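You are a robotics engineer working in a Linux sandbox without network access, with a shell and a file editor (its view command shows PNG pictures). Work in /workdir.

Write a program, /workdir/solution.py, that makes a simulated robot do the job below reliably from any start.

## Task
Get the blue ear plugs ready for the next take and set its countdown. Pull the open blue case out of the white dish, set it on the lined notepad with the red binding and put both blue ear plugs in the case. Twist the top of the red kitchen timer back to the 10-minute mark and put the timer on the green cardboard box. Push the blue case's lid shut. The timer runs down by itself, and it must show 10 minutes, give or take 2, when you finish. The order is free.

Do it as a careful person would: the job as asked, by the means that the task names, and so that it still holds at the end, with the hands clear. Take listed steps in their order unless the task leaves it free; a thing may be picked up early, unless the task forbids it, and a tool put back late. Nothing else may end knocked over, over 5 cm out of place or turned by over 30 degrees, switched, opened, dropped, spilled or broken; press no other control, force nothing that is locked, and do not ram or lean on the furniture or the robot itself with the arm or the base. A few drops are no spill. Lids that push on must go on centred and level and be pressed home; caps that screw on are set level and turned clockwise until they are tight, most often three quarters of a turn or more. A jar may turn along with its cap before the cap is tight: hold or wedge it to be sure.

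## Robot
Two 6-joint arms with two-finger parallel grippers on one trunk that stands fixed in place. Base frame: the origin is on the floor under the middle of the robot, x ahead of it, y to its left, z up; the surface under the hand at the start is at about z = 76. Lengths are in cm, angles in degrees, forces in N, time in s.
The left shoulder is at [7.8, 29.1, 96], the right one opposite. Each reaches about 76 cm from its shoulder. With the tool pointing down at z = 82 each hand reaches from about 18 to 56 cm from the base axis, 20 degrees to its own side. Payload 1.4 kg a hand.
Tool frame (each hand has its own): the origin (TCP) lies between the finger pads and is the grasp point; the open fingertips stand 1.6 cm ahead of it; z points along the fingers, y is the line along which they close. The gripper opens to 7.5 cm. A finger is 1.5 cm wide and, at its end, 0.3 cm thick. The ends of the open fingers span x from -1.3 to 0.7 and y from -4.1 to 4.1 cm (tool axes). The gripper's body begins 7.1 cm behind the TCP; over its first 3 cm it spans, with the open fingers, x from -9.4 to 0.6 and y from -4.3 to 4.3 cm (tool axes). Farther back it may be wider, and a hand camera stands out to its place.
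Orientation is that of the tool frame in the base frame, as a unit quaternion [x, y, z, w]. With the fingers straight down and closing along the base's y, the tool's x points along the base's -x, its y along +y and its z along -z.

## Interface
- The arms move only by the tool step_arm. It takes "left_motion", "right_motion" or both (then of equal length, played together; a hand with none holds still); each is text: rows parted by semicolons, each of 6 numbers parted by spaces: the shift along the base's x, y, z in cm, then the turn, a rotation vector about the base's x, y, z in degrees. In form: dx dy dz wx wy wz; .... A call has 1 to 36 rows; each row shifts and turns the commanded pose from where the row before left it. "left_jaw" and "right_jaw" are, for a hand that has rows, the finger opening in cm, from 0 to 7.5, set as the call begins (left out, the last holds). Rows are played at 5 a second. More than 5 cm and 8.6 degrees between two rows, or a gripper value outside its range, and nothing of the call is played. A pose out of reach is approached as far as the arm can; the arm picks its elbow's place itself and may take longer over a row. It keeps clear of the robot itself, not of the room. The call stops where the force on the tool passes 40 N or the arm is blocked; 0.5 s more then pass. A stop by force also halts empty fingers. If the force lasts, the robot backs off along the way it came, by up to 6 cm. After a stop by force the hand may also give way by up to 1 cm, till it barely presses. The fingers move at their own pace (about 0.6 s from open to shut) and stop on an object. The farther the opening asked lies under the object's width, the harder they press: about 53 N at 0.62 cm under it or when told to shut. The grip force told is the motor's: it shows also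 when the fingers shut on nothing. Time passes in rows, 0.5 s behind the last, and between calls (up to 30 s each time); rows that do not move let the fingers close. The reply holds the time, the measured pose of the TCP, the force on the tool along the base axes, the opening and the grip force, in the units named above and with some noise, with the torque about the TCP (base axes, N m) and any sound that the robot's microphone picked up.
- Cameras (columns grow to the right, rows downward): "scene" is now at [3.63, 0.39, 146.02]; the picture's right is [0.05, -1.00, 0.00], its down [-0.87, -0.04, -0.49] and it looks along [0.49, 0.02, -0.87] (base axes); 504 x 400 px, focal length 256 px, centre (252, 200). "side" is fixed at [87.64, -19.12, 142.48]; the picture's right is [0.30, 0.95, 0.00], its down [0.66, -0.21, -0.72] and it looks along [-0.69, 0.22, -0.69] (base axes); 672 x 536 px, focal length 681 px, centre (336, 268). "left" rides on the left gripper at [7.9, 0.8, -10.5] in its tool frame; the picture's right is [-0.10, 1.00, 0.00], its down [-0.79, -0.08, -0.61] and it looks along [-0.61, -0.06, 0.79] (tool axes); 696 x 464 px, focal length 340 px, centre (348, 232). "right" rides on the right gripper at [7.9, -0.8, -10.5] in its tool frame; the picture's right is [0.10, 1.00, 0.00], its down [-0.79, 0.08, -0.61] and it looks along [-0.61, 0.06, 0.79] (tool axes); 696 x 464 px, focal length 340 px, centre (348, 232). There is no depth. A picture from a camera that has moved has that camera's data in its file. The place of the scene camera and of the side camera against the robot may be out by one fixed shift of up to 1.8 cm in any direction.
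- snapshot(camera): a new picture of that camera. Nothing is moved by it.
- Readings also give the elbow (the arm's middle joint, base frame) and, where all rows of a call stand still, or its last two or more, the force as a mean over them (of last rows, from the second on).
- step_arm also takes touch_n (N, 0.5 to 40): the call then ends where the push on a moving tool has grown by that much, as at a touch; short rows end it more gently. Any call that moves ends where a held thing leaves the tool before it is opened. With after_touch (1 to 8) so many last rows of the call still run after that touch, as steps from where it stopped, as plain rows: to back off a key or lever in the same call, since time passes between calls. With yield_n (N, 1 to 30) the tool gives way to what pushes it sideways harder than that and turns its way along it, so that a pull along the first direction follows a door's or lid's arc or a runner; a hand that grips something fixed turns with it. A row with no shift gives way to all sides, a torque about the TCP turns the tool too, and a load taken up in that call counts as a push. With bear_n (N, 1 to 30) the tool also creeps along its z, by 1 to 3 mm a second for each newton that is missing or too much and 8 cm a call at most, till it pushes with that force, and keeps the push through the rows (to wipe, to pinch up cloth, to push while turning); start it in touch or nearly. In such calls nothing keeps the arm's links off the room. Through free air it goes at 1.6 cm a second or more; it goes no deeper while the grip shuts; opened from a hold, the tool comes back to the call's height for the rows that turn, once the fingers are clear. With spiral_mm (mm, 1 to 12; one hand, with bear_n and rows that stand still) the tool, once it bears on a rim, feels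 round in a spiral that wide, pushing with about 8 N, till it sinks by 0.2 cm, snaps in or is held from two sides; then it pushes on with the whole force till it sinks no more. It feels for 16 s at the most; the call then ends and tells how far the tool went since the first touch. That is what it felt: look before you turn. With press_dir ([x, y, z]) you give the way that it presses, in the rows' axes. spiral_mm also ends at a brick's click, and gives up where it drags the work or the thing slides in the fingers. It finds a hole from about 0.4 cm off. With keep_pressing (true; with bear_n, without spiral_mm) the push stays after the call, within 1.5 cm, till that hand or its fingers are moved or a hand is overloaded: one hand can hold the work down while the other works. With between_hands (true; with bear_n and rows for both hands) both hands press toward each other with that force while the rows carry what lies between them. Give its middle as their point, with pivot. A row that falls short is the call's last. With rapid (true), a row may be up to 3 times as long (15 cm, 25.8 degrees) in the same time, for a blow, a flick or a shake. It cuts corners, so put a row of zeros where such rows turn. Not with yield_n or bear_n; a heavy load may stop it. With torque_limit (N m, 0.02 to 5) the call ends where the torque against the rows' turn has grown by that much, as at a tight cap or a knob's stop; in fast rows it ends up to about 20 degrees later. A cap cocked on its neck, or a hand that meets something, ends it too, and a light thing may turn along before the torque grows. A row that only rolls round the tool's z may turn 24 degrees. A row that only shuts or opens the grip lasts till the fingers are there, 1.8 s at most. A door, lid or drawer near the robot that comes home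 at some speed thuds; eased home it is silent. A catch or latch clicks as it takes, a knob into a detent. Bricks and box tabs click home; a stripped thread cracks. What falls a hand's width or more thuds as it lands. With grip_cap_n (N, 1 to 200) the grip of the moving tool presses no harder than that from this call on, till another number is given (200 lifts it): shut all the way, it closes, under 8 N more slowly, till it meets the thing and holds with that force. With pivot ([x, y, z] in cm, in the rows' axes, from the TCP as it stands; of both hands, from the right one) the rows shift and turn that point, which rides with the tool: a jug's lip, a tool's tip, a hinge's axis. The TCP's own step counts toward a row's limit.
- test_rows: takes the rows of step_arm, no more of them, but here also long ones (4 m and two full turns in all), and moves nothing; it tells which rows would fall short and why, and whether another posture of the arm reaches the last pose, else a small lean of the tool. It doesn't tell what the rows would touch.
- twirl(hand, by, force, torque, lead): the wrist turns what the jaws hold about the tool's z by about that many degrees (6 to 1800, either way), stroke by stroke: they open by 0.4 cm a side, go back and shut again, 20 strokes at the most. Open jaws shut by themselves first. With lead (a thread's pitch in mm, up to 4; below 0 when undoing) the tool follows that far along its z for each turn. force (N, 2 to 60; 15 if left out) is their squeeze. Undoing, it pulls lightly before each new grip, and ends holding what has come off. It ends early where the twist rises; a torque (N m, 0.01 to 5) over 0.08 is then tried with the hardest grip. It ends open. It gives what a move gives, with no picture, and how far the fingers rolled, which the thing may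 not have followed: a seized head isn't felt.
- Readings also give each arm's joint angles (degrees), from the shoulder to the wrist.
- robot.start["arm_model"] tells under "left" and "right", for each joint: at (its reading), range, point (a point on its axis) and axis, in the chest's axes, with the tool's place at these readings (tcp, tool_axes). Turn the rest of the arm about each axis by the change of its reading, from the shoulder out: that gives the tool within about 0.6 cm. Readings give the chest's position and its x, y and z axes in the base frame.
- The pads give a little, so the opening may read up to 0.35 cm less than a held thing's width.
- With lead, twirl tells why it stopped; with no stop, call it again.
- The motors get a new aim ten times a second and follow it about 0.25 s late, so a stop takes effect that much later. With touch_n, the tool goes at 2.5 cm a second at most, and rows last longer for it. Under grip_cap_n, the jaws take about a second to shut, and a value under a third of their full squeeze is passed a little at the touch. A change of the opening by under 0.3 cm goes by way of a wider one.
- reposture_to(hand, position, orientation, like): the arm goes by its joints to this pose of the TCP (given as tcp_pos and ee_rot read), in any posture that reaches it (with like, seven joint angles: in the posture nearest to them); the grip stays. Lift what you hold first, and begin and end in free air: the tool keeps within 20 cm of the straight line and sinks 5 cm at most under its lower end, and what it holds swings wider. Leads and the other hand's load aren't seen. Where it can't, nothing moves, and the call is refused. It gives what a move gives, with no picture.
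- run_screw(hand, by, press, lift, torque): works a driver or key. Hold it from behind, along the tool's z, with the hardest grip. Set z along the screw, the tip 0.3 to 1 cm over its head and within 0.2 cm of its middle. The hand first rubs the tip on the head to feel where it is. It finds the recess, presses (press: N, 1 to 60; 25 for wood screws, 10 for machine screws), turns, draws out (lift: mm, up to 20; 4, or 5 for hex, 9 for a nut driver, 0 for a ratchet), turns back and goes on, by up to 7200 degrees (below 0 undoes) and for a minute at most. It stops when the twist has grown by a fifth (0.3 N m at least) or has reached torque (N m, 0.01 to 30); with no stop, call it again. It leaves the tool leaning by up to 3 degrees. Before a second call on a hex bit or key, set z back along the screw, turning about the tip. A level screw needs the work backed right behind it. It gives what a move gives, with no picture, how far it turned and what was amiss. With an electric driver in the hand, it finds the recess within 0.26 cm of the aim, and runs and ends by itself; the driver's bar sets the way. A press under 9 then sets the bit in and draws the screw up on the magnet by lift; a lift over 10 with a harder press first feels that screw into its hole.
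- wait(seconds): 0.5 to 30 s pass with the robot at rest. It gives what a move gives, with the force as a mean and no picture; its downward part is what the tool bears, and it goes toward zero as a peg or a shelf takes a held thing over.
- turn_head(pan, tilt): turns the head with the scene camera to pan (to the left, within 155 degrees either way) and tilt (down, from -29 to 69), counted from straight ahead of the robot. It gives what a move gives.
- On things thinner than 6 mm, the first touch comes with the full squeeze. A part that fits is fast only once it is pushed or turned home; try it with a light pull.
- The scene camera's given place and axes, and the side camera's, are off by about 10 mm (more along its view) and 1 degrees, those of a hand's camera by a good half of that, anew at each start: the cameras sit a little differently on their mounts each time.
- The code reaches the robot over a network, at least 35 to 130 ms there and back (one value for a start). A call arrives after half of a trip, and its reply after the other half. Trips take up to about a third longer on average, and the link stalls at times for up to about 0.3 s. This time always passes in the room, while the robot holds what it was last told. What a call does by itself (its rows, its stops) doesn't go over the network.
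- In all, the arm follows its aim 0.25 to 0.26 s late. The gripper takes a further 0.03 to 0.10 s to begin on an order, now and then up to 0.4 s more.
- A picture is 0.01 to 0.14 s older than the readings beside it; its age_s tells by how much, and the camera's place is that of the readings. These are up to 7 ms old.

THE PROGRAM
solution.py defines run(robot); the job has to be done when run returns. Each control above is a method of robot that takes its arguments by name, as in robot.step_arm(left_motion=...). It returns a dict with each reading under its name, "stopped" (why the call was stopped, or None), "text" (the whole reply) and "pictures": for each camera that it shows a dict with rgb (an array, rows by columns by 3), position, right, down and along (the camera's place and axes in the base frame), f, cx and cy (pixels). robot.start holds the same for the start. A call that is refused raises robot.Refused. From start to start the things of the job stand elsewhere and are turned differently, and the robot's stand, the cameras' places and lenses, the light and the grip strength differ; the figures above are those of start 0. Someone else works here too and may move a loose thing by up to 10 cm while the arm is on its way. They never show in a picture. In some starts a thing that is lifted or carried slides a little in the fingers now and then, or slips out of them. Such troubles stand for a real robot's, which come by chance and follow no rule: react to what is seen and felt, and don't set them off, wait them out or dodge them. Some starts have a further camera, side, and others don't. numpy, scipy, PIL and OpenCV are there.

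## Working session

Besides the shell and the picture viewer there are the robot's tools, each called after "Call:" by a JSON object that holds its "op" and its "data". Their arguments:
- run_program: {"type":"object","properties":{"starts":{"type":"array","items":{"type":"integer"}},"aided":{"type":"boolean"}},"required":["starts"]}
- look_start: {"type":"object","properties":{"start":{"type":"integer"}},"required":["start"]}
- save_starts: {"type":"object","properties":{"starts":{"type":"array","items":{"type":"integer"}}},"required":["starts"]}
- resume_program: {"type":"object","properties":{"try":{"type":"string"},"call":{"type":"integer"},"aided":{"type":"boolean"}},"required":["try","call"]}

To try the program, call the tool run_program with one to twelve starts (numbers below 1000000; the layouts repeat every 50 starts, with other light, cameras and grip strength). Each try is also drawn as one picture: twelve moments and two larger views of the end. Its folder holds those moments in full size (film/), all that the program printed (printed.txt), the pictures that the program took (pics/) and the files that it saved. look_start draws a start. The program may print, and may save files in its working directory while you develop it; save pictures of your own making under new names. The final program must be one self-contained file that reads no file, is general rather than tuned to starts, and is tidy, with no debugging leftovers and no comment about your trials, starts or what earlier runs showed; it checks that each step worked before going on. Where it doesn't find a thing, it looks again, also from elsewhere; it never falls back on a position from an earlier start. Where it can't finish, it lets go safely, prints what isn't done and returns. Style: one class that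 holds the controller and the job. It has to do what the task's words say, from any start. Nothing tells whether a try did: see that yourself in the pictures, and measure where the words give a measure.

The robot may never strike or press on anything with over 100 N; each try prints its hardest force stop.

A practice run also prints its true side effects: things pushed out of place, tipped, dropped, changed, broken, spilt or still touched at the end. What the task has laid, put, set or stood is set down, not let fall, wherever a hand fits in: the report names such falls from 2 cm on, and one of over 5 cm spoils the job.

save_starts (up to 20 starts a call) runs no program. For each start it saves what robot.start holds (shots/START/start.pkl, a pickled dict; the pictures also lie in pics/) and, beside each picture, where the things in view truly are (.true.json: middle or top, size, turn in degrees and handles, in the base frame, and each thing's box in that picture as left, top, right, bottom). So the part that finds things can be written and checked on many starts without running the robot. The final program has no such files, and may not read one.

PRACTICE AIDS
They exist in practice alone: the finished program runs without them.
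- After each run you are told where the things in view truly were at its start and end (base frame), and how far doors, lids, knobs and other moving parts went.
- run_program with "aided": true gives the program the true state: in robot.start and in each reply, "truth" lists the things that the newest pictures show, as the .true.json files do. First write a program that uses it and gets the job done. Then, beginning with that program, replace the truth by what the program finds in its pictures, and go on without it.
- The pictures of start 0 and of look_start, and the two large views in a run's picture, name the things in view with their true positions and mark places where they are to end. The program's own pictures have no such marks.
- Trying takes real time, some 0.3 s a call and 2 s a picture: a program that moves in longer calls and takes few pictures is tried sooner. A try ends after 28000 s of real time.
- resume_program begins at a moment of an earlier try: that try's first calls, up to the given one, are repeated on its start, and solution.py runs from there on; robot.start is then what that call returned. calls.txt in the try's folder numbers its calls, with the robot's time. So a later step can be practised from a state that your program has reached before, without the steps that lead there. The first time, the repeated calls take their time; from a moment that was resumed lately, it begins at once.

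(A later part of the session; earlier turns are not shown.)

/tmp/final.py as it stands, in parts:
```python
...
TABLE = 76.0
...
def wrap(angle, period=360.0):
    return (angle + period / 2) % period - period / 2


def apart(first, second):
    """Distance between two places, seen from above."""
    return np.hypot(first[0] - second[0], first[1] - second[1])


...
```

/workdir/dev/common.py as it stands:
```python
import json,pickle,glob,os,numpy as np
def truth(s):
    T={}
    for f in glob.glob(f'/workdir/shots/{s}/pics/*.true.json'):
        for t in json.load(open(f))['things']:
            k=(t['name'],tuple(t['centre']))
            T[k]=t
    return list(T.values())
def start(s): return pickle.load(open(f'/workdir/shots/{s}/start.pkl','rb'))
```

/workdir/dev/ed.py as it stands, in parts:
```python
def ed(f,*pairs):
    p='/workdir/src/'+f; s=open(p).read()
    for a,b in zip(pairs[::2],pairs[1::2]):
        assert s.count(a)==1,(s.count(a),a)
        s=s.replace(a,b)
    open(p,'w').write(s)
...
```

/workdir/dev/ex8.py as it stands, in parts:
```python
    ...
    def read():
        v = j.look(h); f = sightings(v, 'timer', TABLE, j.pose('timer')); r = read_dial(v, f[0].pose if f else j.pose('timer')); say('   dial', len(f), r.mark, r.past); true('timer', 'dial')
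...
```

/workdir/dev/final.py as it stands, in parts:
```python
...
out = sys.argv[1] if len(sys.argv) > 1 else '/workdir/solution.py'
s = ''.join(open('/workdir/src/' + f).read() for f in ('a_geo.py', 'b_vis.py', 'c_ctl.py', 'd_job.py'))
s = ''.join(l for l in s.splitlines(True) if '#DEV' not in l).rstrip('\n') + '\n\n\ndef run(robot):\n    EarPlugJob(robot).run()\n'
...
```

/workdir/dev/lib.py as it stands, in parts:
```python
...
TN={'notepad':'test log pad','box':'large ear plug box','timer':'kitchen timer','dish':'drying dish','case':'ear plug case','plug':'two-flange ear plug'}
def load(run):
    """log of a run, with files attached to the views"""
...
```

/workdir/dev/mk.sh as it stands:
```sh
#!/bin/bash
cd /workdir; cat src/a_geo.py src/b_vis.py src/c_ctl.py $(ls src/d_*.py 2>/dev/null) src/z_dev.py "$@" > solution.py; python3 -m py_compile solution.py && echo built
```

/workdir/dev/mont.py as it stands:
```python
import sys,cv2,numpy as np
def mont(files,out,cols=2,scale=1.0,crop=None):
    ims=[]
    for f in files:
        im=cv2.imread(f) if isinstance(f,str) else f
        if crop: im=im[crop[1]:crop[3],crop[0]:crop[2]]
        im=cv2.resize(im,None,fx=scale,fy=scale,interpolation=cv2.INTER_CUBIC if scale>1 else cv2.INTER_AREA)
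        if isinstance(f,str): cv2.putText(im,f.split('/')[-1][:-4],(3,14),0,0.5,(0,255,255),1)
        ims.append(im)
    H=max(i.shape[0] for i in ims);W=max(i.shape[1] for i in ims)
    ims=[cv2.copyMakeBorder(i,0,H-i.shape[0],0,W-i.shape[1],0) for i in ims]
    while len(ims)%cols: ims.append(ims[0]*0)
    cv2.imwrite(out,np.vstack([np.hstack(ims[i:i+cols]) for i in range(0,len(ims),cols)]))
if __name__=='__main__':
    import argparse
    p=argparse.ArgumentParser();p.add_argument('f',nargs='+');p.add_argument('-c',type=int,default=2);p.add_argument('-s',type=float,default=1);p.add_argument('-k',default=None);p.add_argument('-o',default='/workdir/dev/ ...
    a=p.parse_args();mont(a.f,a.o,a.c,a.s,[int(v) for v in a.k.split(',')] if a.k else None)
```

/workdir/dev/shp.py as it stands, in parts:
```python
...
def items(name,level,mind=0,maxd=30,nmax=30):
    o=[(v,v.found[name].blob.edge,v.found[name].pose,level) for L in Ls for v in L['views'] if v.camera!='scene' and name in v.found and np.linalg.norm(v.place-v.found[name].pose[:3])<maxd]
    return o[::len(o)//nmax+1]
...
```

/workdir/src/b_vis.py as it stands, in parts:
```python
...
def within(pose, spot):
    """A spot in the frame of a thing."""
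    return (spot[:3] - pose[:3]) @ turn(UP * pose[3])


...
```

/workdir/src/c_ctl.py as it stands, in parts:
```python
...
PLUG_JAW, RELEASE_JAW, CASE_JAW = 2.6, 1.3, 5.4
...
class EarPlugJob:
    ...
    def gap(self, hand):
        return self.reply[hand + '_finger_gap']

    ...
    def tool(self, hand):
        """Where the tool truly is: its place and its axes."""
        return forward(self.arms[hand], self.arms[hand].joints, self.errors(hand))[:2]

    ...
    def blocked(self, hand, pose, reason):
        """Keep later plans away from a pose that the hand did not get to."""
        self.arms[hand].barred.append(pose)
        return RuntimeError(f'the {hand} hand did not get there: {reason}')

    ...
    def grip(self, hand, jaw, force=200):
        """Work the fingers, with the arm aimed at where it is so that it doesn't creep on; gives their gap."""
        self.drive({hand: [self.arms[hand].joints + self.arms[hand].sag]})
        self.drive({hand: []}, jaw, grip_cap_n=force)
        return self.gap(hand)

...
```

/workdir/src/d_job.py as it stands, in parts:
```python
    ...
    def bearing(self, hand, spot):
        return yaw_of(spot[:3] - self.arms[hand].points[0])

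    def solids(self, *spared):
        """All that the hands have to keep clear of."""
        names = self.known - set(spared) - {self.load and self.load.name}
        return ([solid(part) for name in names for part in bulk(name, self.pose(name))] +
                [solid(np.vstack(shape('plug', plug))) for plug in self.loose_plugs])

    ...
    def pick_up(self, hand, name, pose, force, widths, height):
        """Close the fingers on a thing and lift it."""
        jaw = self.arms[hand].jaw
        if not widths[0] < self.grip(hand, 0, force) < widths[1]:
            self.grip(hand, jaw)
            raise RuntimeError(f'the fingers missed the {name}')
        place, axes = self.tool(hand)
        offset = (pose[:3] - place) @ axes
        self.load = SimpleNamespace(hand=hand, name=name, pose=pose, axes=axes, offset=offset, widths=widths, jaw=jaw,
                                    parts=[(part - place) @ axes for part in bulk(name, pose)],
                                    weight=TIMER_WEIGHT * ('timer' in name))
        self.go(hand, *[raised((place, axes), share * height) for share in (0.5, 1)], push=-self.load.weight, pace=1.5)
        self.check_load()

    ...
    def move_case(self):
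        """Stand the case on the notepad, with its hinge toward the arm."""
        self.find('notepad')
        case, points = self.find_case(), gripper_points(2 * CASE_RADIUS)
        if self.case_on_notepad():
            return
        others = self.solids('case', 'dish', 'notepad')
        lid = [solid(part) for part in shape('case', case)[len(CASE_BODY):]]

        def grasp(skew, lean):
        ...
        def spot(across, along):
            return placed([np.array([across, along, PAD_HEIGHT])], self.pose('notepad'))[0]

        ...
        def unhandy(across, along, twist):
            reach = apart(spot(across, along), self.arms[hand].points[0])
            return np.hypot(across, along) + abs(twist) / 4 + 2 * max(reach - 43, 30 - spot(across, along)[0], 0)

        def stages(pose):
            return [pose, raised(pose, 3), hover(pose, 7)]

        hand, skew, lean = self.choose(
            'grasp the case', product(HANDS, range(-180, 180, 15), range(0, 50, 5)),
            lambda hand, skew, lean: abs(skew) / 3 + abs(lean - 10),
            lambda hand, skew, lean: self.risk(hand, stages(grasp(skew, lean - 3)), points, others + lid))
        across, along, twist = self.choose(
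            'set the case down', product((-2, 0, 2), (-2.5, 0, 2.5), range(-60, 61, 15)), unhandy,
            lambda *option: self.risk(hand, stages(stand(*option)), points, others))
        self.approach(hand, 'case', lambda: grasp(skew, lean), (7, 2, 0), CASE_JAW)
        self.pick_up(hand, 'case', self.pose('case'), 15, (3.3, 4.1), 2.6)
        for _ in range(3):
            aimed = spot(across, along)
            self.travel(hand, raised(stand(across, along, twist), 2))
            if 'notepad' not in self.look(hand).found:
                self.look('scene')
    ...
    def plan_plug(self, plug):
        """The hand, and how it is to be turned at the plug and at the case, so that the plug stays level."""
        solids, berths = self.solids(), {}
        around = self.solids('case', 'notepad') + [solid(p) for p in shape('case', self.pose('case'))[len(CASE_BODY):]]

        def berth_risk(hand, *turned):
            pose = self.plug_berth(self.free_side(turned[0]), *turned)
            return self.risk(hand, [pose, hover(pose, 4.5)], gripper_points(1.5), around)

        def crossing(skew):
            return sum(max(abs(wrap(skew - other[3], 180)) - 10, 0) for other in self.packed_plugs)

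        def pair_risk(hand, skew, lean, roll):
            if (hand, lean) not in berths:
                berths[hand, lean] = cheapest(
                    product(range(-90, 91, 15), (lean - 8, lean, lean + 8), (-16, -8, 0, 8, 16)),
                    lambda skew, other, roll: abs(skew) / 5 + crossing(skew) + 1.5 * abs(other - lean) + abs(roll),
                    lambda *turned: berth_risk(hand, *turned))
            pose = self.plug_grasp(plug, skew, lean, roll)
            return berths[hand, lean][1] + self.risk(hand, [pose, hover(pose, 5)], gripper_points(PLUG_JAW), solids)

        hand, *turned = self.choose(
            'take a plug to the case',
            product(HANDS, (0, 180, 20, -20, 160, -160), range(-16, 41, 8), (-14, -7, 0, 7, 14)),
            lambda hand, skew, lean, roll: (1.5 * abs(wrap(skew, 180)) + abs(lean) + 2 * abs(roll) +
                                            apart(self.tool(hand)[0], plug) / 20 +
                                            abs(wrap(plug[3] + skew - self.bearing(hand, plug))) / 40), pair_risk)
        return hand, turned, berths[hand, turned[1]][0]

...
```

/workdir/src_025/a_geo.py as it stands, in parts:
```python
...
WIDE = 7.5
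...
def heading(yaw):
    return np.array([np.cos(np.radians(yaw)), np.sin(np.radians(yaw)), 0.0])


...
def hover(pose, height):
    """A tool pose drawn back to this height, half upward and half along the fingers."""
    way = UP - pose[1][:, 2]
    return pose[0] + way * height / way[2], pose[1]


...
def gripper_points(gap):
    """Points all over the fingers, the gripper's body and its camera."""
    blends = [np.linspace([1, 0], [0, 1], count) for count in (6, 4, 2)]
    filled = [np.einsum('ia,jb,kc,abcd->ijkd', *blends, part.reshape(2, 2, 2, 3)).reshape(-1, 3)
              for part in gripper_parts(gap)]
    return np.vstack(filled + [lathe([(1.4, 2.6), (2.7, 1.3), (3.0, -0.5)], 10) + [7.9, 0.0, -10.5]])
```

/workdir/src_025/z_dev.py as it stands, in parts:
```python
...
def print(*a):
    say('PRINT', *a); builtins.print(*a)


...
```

```bash
cd /workdir/dev && python3 - <<'EOF'
from lib import *
O={}
for d in sorted(glob.glob('/workdir/runs/0[12]*'))[::-1]:
    k=int(d.split('start')[1])%50
    if k in O or not os.path.exists(d+'/log.pkl'): continue
    try: L=pickle.load(open(d+'/log.pkl','rb'))
    except Exception: continue
    if 'calls' not in L: continue
    T={};P=[]
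    for c in L['calls'][:30]:
        for t in c[2].get('truth',[]):
            if t['centre'][0]>74: continue
            if t['name']==TN['plug']:
                if all(apart(t['centre'],p)>1 for p in P): P.append(np.r_[t['centre'][:2],TABLE,t['yaw'],-4])
            else: T.setdefault(t['name'],t)
    if len(P)!=2 or any(m not in T for n,m in TN.items() if n!='plug'): continue
    O[k]={n:np.r_[T[m]['centre'][:2],TABLE,T[m]['yaw']-90*(n=='case'),120*(n=='case')] for n,m in TN.items() if n!='plug'}|{'plugs':P}
    if k<3: print({n:round(wrap(p[3]-O[k][n][3])) for n,p in L['views'][6].est.items()})
print(sorted(O)); pickle.dump(O,open('layouts.pkl','wb'))
P=np.array([np.r_[p[:2],np.linalg.norm(np.maximum(abs(within(o['notepad'],p)[:2])-[5.3,7.4],0)),apart(p,o['timer']),apart(p,o['dish']),apart(*o['plugs'])] for o in O.values() for p in o['plugs']]); print(np.sort(P,0)[[0,1,2,4,8,40,-2,-1]])
EOF
python3 - <<'EOF'
s=open('/workdir/dev/plan.py').read()
a=s.index('def layout'); b=s.index('def mixed')
s=s[:a]+"def layout(s):\n    O=pickle.load(open('/workdir/dev/layouts.pkl','rb')); return O.get(s,O[1])\n"+s[b:]
open('/workdir/dev/plan.py','w').write(s)
EOF
time python3 plan.py 0 200 26
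```

```text
{'notepad': 0, 'box': -179, 'dish': 86, 'case': 0, 'timer': 86}
{'box': 0, 'notepad': 0, 'case': 0, 'dish': 86, 'timer': 91}
{'box': 1, 'case': 0, 'timer': 88, 'dish': 87, 'notepad': 0}
[0, 1, 2, 3, 4, 5, 6, 7, 8, 9, 10, 11, 12, 13, 14, 15, 16, 17, 18, 19, 20, 21, 22, 23, 24, 25, 26, 27, 28, 29, 30, 31, 32, 33, 34, 35, 36, 37, 38, 39]
[[ 20.1  -14.3    2.75   7.64  12.05   4.89]
 [ 20.3  -14.2    2.9    7.7   15.01   4.89]
 [ 20.5  -13.2    2.9    9.35  16.23   5.41]
 [ 20.9  -11.5    3.38  11.05  18.41   5.79]
 [ 22.1   -9.3    3.9   13.27  19.21   7.24]
 [ 29.6    4.1    9.53  25.06  28.25  16.85]
 [ 45.    23.8   20.17  38.62  36.36  32.33]
 [ 46.    26.    27.53  39.22  38.34  32.33]]
400 none 0 clear<0.3 2 <0.6 13 body<0.3 0 cost>45 9 time 6.3 17.4
17 -0.2 0.8 79 right [180, -8, -7] (0, -8, 0) [ 20.9   2.6 167. ] [  32.2   -2.1 -230.9] 0.8 4.5
39 2.2 0.3 114 right [-20, -16, -14] (0, -16, 0) [ 20.1   5.9 -17. ] [  39.1    3.  -219.2] 0.2 5.2
25 0.2 0.8 66 left [-20, -16, -7] (15, -16, 0) [ 21.8   7.4 -17. ] [  35.1    4.9 -221.2] 0.1 3.3
25 0.5 0.7 81 left [-20, -16, 14] (15, -16, 0) [25.5  4.2  6. ] [  35.1    4.9 -221.2] 0.1 4.0
101 7.1 0.4 60 right [0, -16, 0] (-45, -16, 16) [ 20.1  -9.4 419. ] [  41.2   20.4 -196. ] 0.2 17.4
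43 5.8 0.5 76 right [160, -8, 14] (0, -8, 0) [ 19.9  -9.9 257.9] [  40.6    3.3 -217.7] 0.2 4.3
124 7.3 0.5 63 left [180, -8, -14] (0, 0, 0) [ 19.8   6.7 102.1] [  42.6    1.1 -218.1] 2.3 3.9
109 6.5 0.4 42 left [0, -8, 0] (0, 0, 0) [ 20.1  -9.5 345.7] [  44.4    7.  -210. ] 2.5 2.7
32 1.1 0.5 51 left [180, -16, -14] (0, -16, 0) [ 20.5   3.6 106. ] [  31.5    5.4 -224.3] 0.0 2.6
31 0.3 12.8 9 right [180, 0, 0] (0, 0, 0) [  40.7   -7.3 -155. ] [  42.6    4.7 -213.7] 1.2 0.1
22 0.5 0.6 44 right [180, -16, 0] (0, -16, 0) [ 22.1  15.2 173. ] [  36.1    6.4 -218. ] 0.0 1.5
145 0.5 1.0 40 right [0, -8, 14] (0, -8, 0) [20.6  5.6 -6.9] [  33.8    5.3 -223.1] 0.1 1.2
125 2.6 0.5 35 left [0, -16, 0] (-30, -16, 0) [ 21.4  14.5 392.7] [  35.9    8.9 -215.4] 0.4 0.9
199 7.1 0.5 27 left [180, -8, 0] (0, 0, 0) [ 20.6 -10.3 162. ] [  39.7    4.5 -217.4] 0.3 0.8
164 6.4 0.5 26 left [180, 0, 0] (-30, 0, 8) [ 28.2  19.3 173. ] [  45.8    1.3 -215.8] 1.4 1.3
178 8.7 0.5 25 right [0, -8, 0] (0, -8, 8) [ 19.3 -10.7 375.4] [  42.     6.4 -212.5] 1.2 1.2
14 6.8 0.5 23 left [180, 0, -7] (0, 0, 0) [ 22.6  -0.6 117. ] [  39.9    3.  -218.3] 0.2 0.8
51 3.9 0.6 40 left [180, 24, -7] (0, 24, 0) [ 20.1 -10.5 433.3] [  44.1    7.3 -211.4] 2.8 2.5
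3 1.3 0.5 19 right [0, 8, 0] (0, 8, 0) [ 28.7  -7.5 -10. ] [  39.8    2.4 -219. ] 0.3 1.4
42 0.5 7.0 18 left [180, 16, 0] (0, 16, 0) [ 35.5 -12.3 161.6] [  41.2   -0.2 -220.4] 0.5 1.6
62 2.2 0.5 18 left [0, -8, 0] (0, -8, 0) [ 21.7  17.3 331.4] [  34.6    4.2 -222. ] 0.0 0.4
172 3.0 0.5 15 left [180, -8, 0] (0, -8, 0) [ 22.7  15.4 195.7] [  41.2   20.4 -195. ] 0.7 4.9
15 3.6 0.6 34 left [180, 0, -14] (0, 0, 0) [ 20.3  -9.7 106. ] [  35.3   14.5 -208.4] 0.1 1.3
196 0.5 1.1 12 left [0, -8, 0] (0, -8, 0) [ 20.8  17.7 366.9] [  36.1   16.5 -204.1] 0.1 0.4
48 1.1 0.5 11 left [180, 0, 0] (-15, 0, 0) [ 25.5   1.9 155.4] [  33.9   11.7 -213.3] 0.1 0.3
59 0.5 14.3 10 left [0, 8, 0] (0, 8, 0) [ 35.7  17.4 278.3] [  39.4    6.7 -215.2] 0.7 0.2
real	4m39.879s
user	8m10.898s
sys	0m3.914s
```

```bash
cd /workdir/dev && python3 - <<'EOF'
from ed import *
ed('a_geo.py','(6, 4, 2)','(9, 4, 3)')
ed('d_job.py',
'''        """Stand the case on the notepad, with its hinge toward the arm."""''','''        """Stand the case on the notepad, with its hinge toward the arm and room left around the plugs."""''',
'''            reach = apart(spot(across, along), self.arms[hand].points[0])
            return np.hypot(across, along) + abs(twist) / 4 + 2 * max(reach - 43, 30 - spot(across, along)[0], 0)
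''','''            place = spot(across, along)
            lid_place = place - 3 * heading(self.bearing(hand, place) + twist)
            strain = max(apart(place, self.arms[hand].points[0]) - 43, 30 - place[0], 0)
            crowding = sum(max(14 - apart(lid_place, plug), 0) for plug in self.loose_plugs)
            return np.hypot(across, along) + abs(twist) / 4 + 2 * strain + 3 * crowding
''',
'''(-2.5, 0, 2.5)''','''(-3.5, -2, 0, 2, 3.5)''',
'''        solids, berths = self.solids(), {}
''','''        solids, closing, berths = self.solids(), np.vstack([gripper_points(PLUG_JAW), gripper_points(0)]), {}
''',
'''[pose, hover(pose, 5)], gripper_points(PLUG_JAW), solids)''','''[pose, hover(pose, 5)], closing, solids, 0.9)''',
'''            self.grip(hand, jaw)
            raise RuntimeError(f'the fingers missed the {name}')
''','''            self.grip(hand, np.clip(self.gap(hand) + 1.5, jaw, WIDE))
            raise self.blocked(hand, self.tool(hand), f'its fingers missed the {name}')
''')
EOF
time python3 plan.py 0 200 20
```

```text
400 none 0 clear<0.3 0 <0.6 3 body<0.3 0 cost>45 12 time 6.2 18.6
39 2.5 0.3 130 right [-20, -16, -14] (0, -16, 0) [ 20.1   5.9 -17. ] [  41.1    3.3 -217.2] 0.3 7.1
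43 5.8 0.5 95 right [160, -8, 14] (0, -8, 8) [ 19.9  -9.9 257.9] [  42.1    7.  -212.4] 0.1 5.5
109 6.5 0.4 54 left [0, -8, 0] (0, 0, 0) [ 20.1  -9.5 345.7] [  43.4    7.  -210.6] 1.6 2.4
124 7.4 0.5 73 left [180, -8, -14] (0, 0, 0) [ 19.8   6.7 102.1] [  42.8    2.1 -217. ] 2.5 4.9
32 1.1 0.5 69 left [180, -16, -14] (30, -16, 0) [ 20.5   3.6 106. ] [  35.6    5.1 -220.6] 0.1 4.0
25 0.5 0.6 64 left [0, -16, -7] (0, -16, 0) [ 21.8   7.4 -17. ] [  37.5    8.2 -230.3] 0.1 5.8
25 0.4 0.9 41 left [0, -16, 0] (0, -16, 0) [25.5  4.2  6. ] [  37.5    8.2 -230.3] 0.1 1.5
22 0.6 0.7 59 left [180, -16, -7] (0, -8, 0) [ 22.1  15.2 173. ] [  36.1    6.4 -218. ] 0.1 2.7
31 0.5 13.5 28 left [0, 0, 0] (0, 0, 0) [  40.7   -7.3 -155. ] [  42.6    5.7 -212.6] 1.1 1.5
51 3.9 0.6 47 left [180, 24, -7] (0, 24, 0) [ 20.1 -10.5 433.3] [  43.1    7.2 -212.1] 2.8 3.7
199 7.1 0.5 26 left [180, -8, 0] (0, -8, 0) [ 20.6 -10.3 162. ] [  39.9    8.5 -212.6] 0.4 0.7
191 6.2 0.6 44 right [0, -8, 7] (-15, -8, 8) [21.1  7.6 63.3] [  44.5    5.9 -210.9] 0.7 3.2
117 2.9 0.6 32 right [0, -16, 0] (-15, -16, 0) [ 20.3   3.2 357.2] [  40.6    6.5 -214.4] 0.3 1.0
59 6.3 0.7 50 left [180, -8, -14] (-45, -8, 0) [ 19.8   3.2 108.1] [  40.3    2.8 -218.7] 0.8 2.9
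121 1.7 0.6 29 left [180, -8, 0] (30, -8, 0) [ 21.1   6.3 143. ] [  40.9    5.6 -215.6] 0.4 1.0
61 1.0 0.6 25 left [0, 8, 0] (0, 8, 0) [ 28.5 -13.7 -34.8] [  41.1   20.7 -193.6] 0.2 13.4
26 0.6 1.2 24 right [0, 0, 0] (-15, 0, 8) [ 25.5  -2.  -28. ] [  28.8   18.6 -208.1] 0.1 0.8
136 6.0 0.6 23 left [180, -8, 0] (0, -8, 0) [ 22.1   7.7 170.8] [  44.5   14.9 -202.3] 0.5 2.8
180 0.6 11.8 23 left [0, 16, 0] (0, 16, 0) [ 39.6  13.7 325.2] [  38.7   -0.9 -223.1] 0.4 1.8
8 0.7 1.4 41 left [-160, -8, 0] (0, -8, 0) [  23.8   12.5 -159. ] [  37.3   12.  -209.3] 0.1 2.1
real	5m20.645s
user	9m48.593s
sys	0m4.752s
```

```bash
cd /workdir && dev/mk.sh && python3 dev/final.py /tmp/final.py
```

```text
built
unused ['_', '__init__']
undefined []
unused attrs [] []
long [] lines 1611
```

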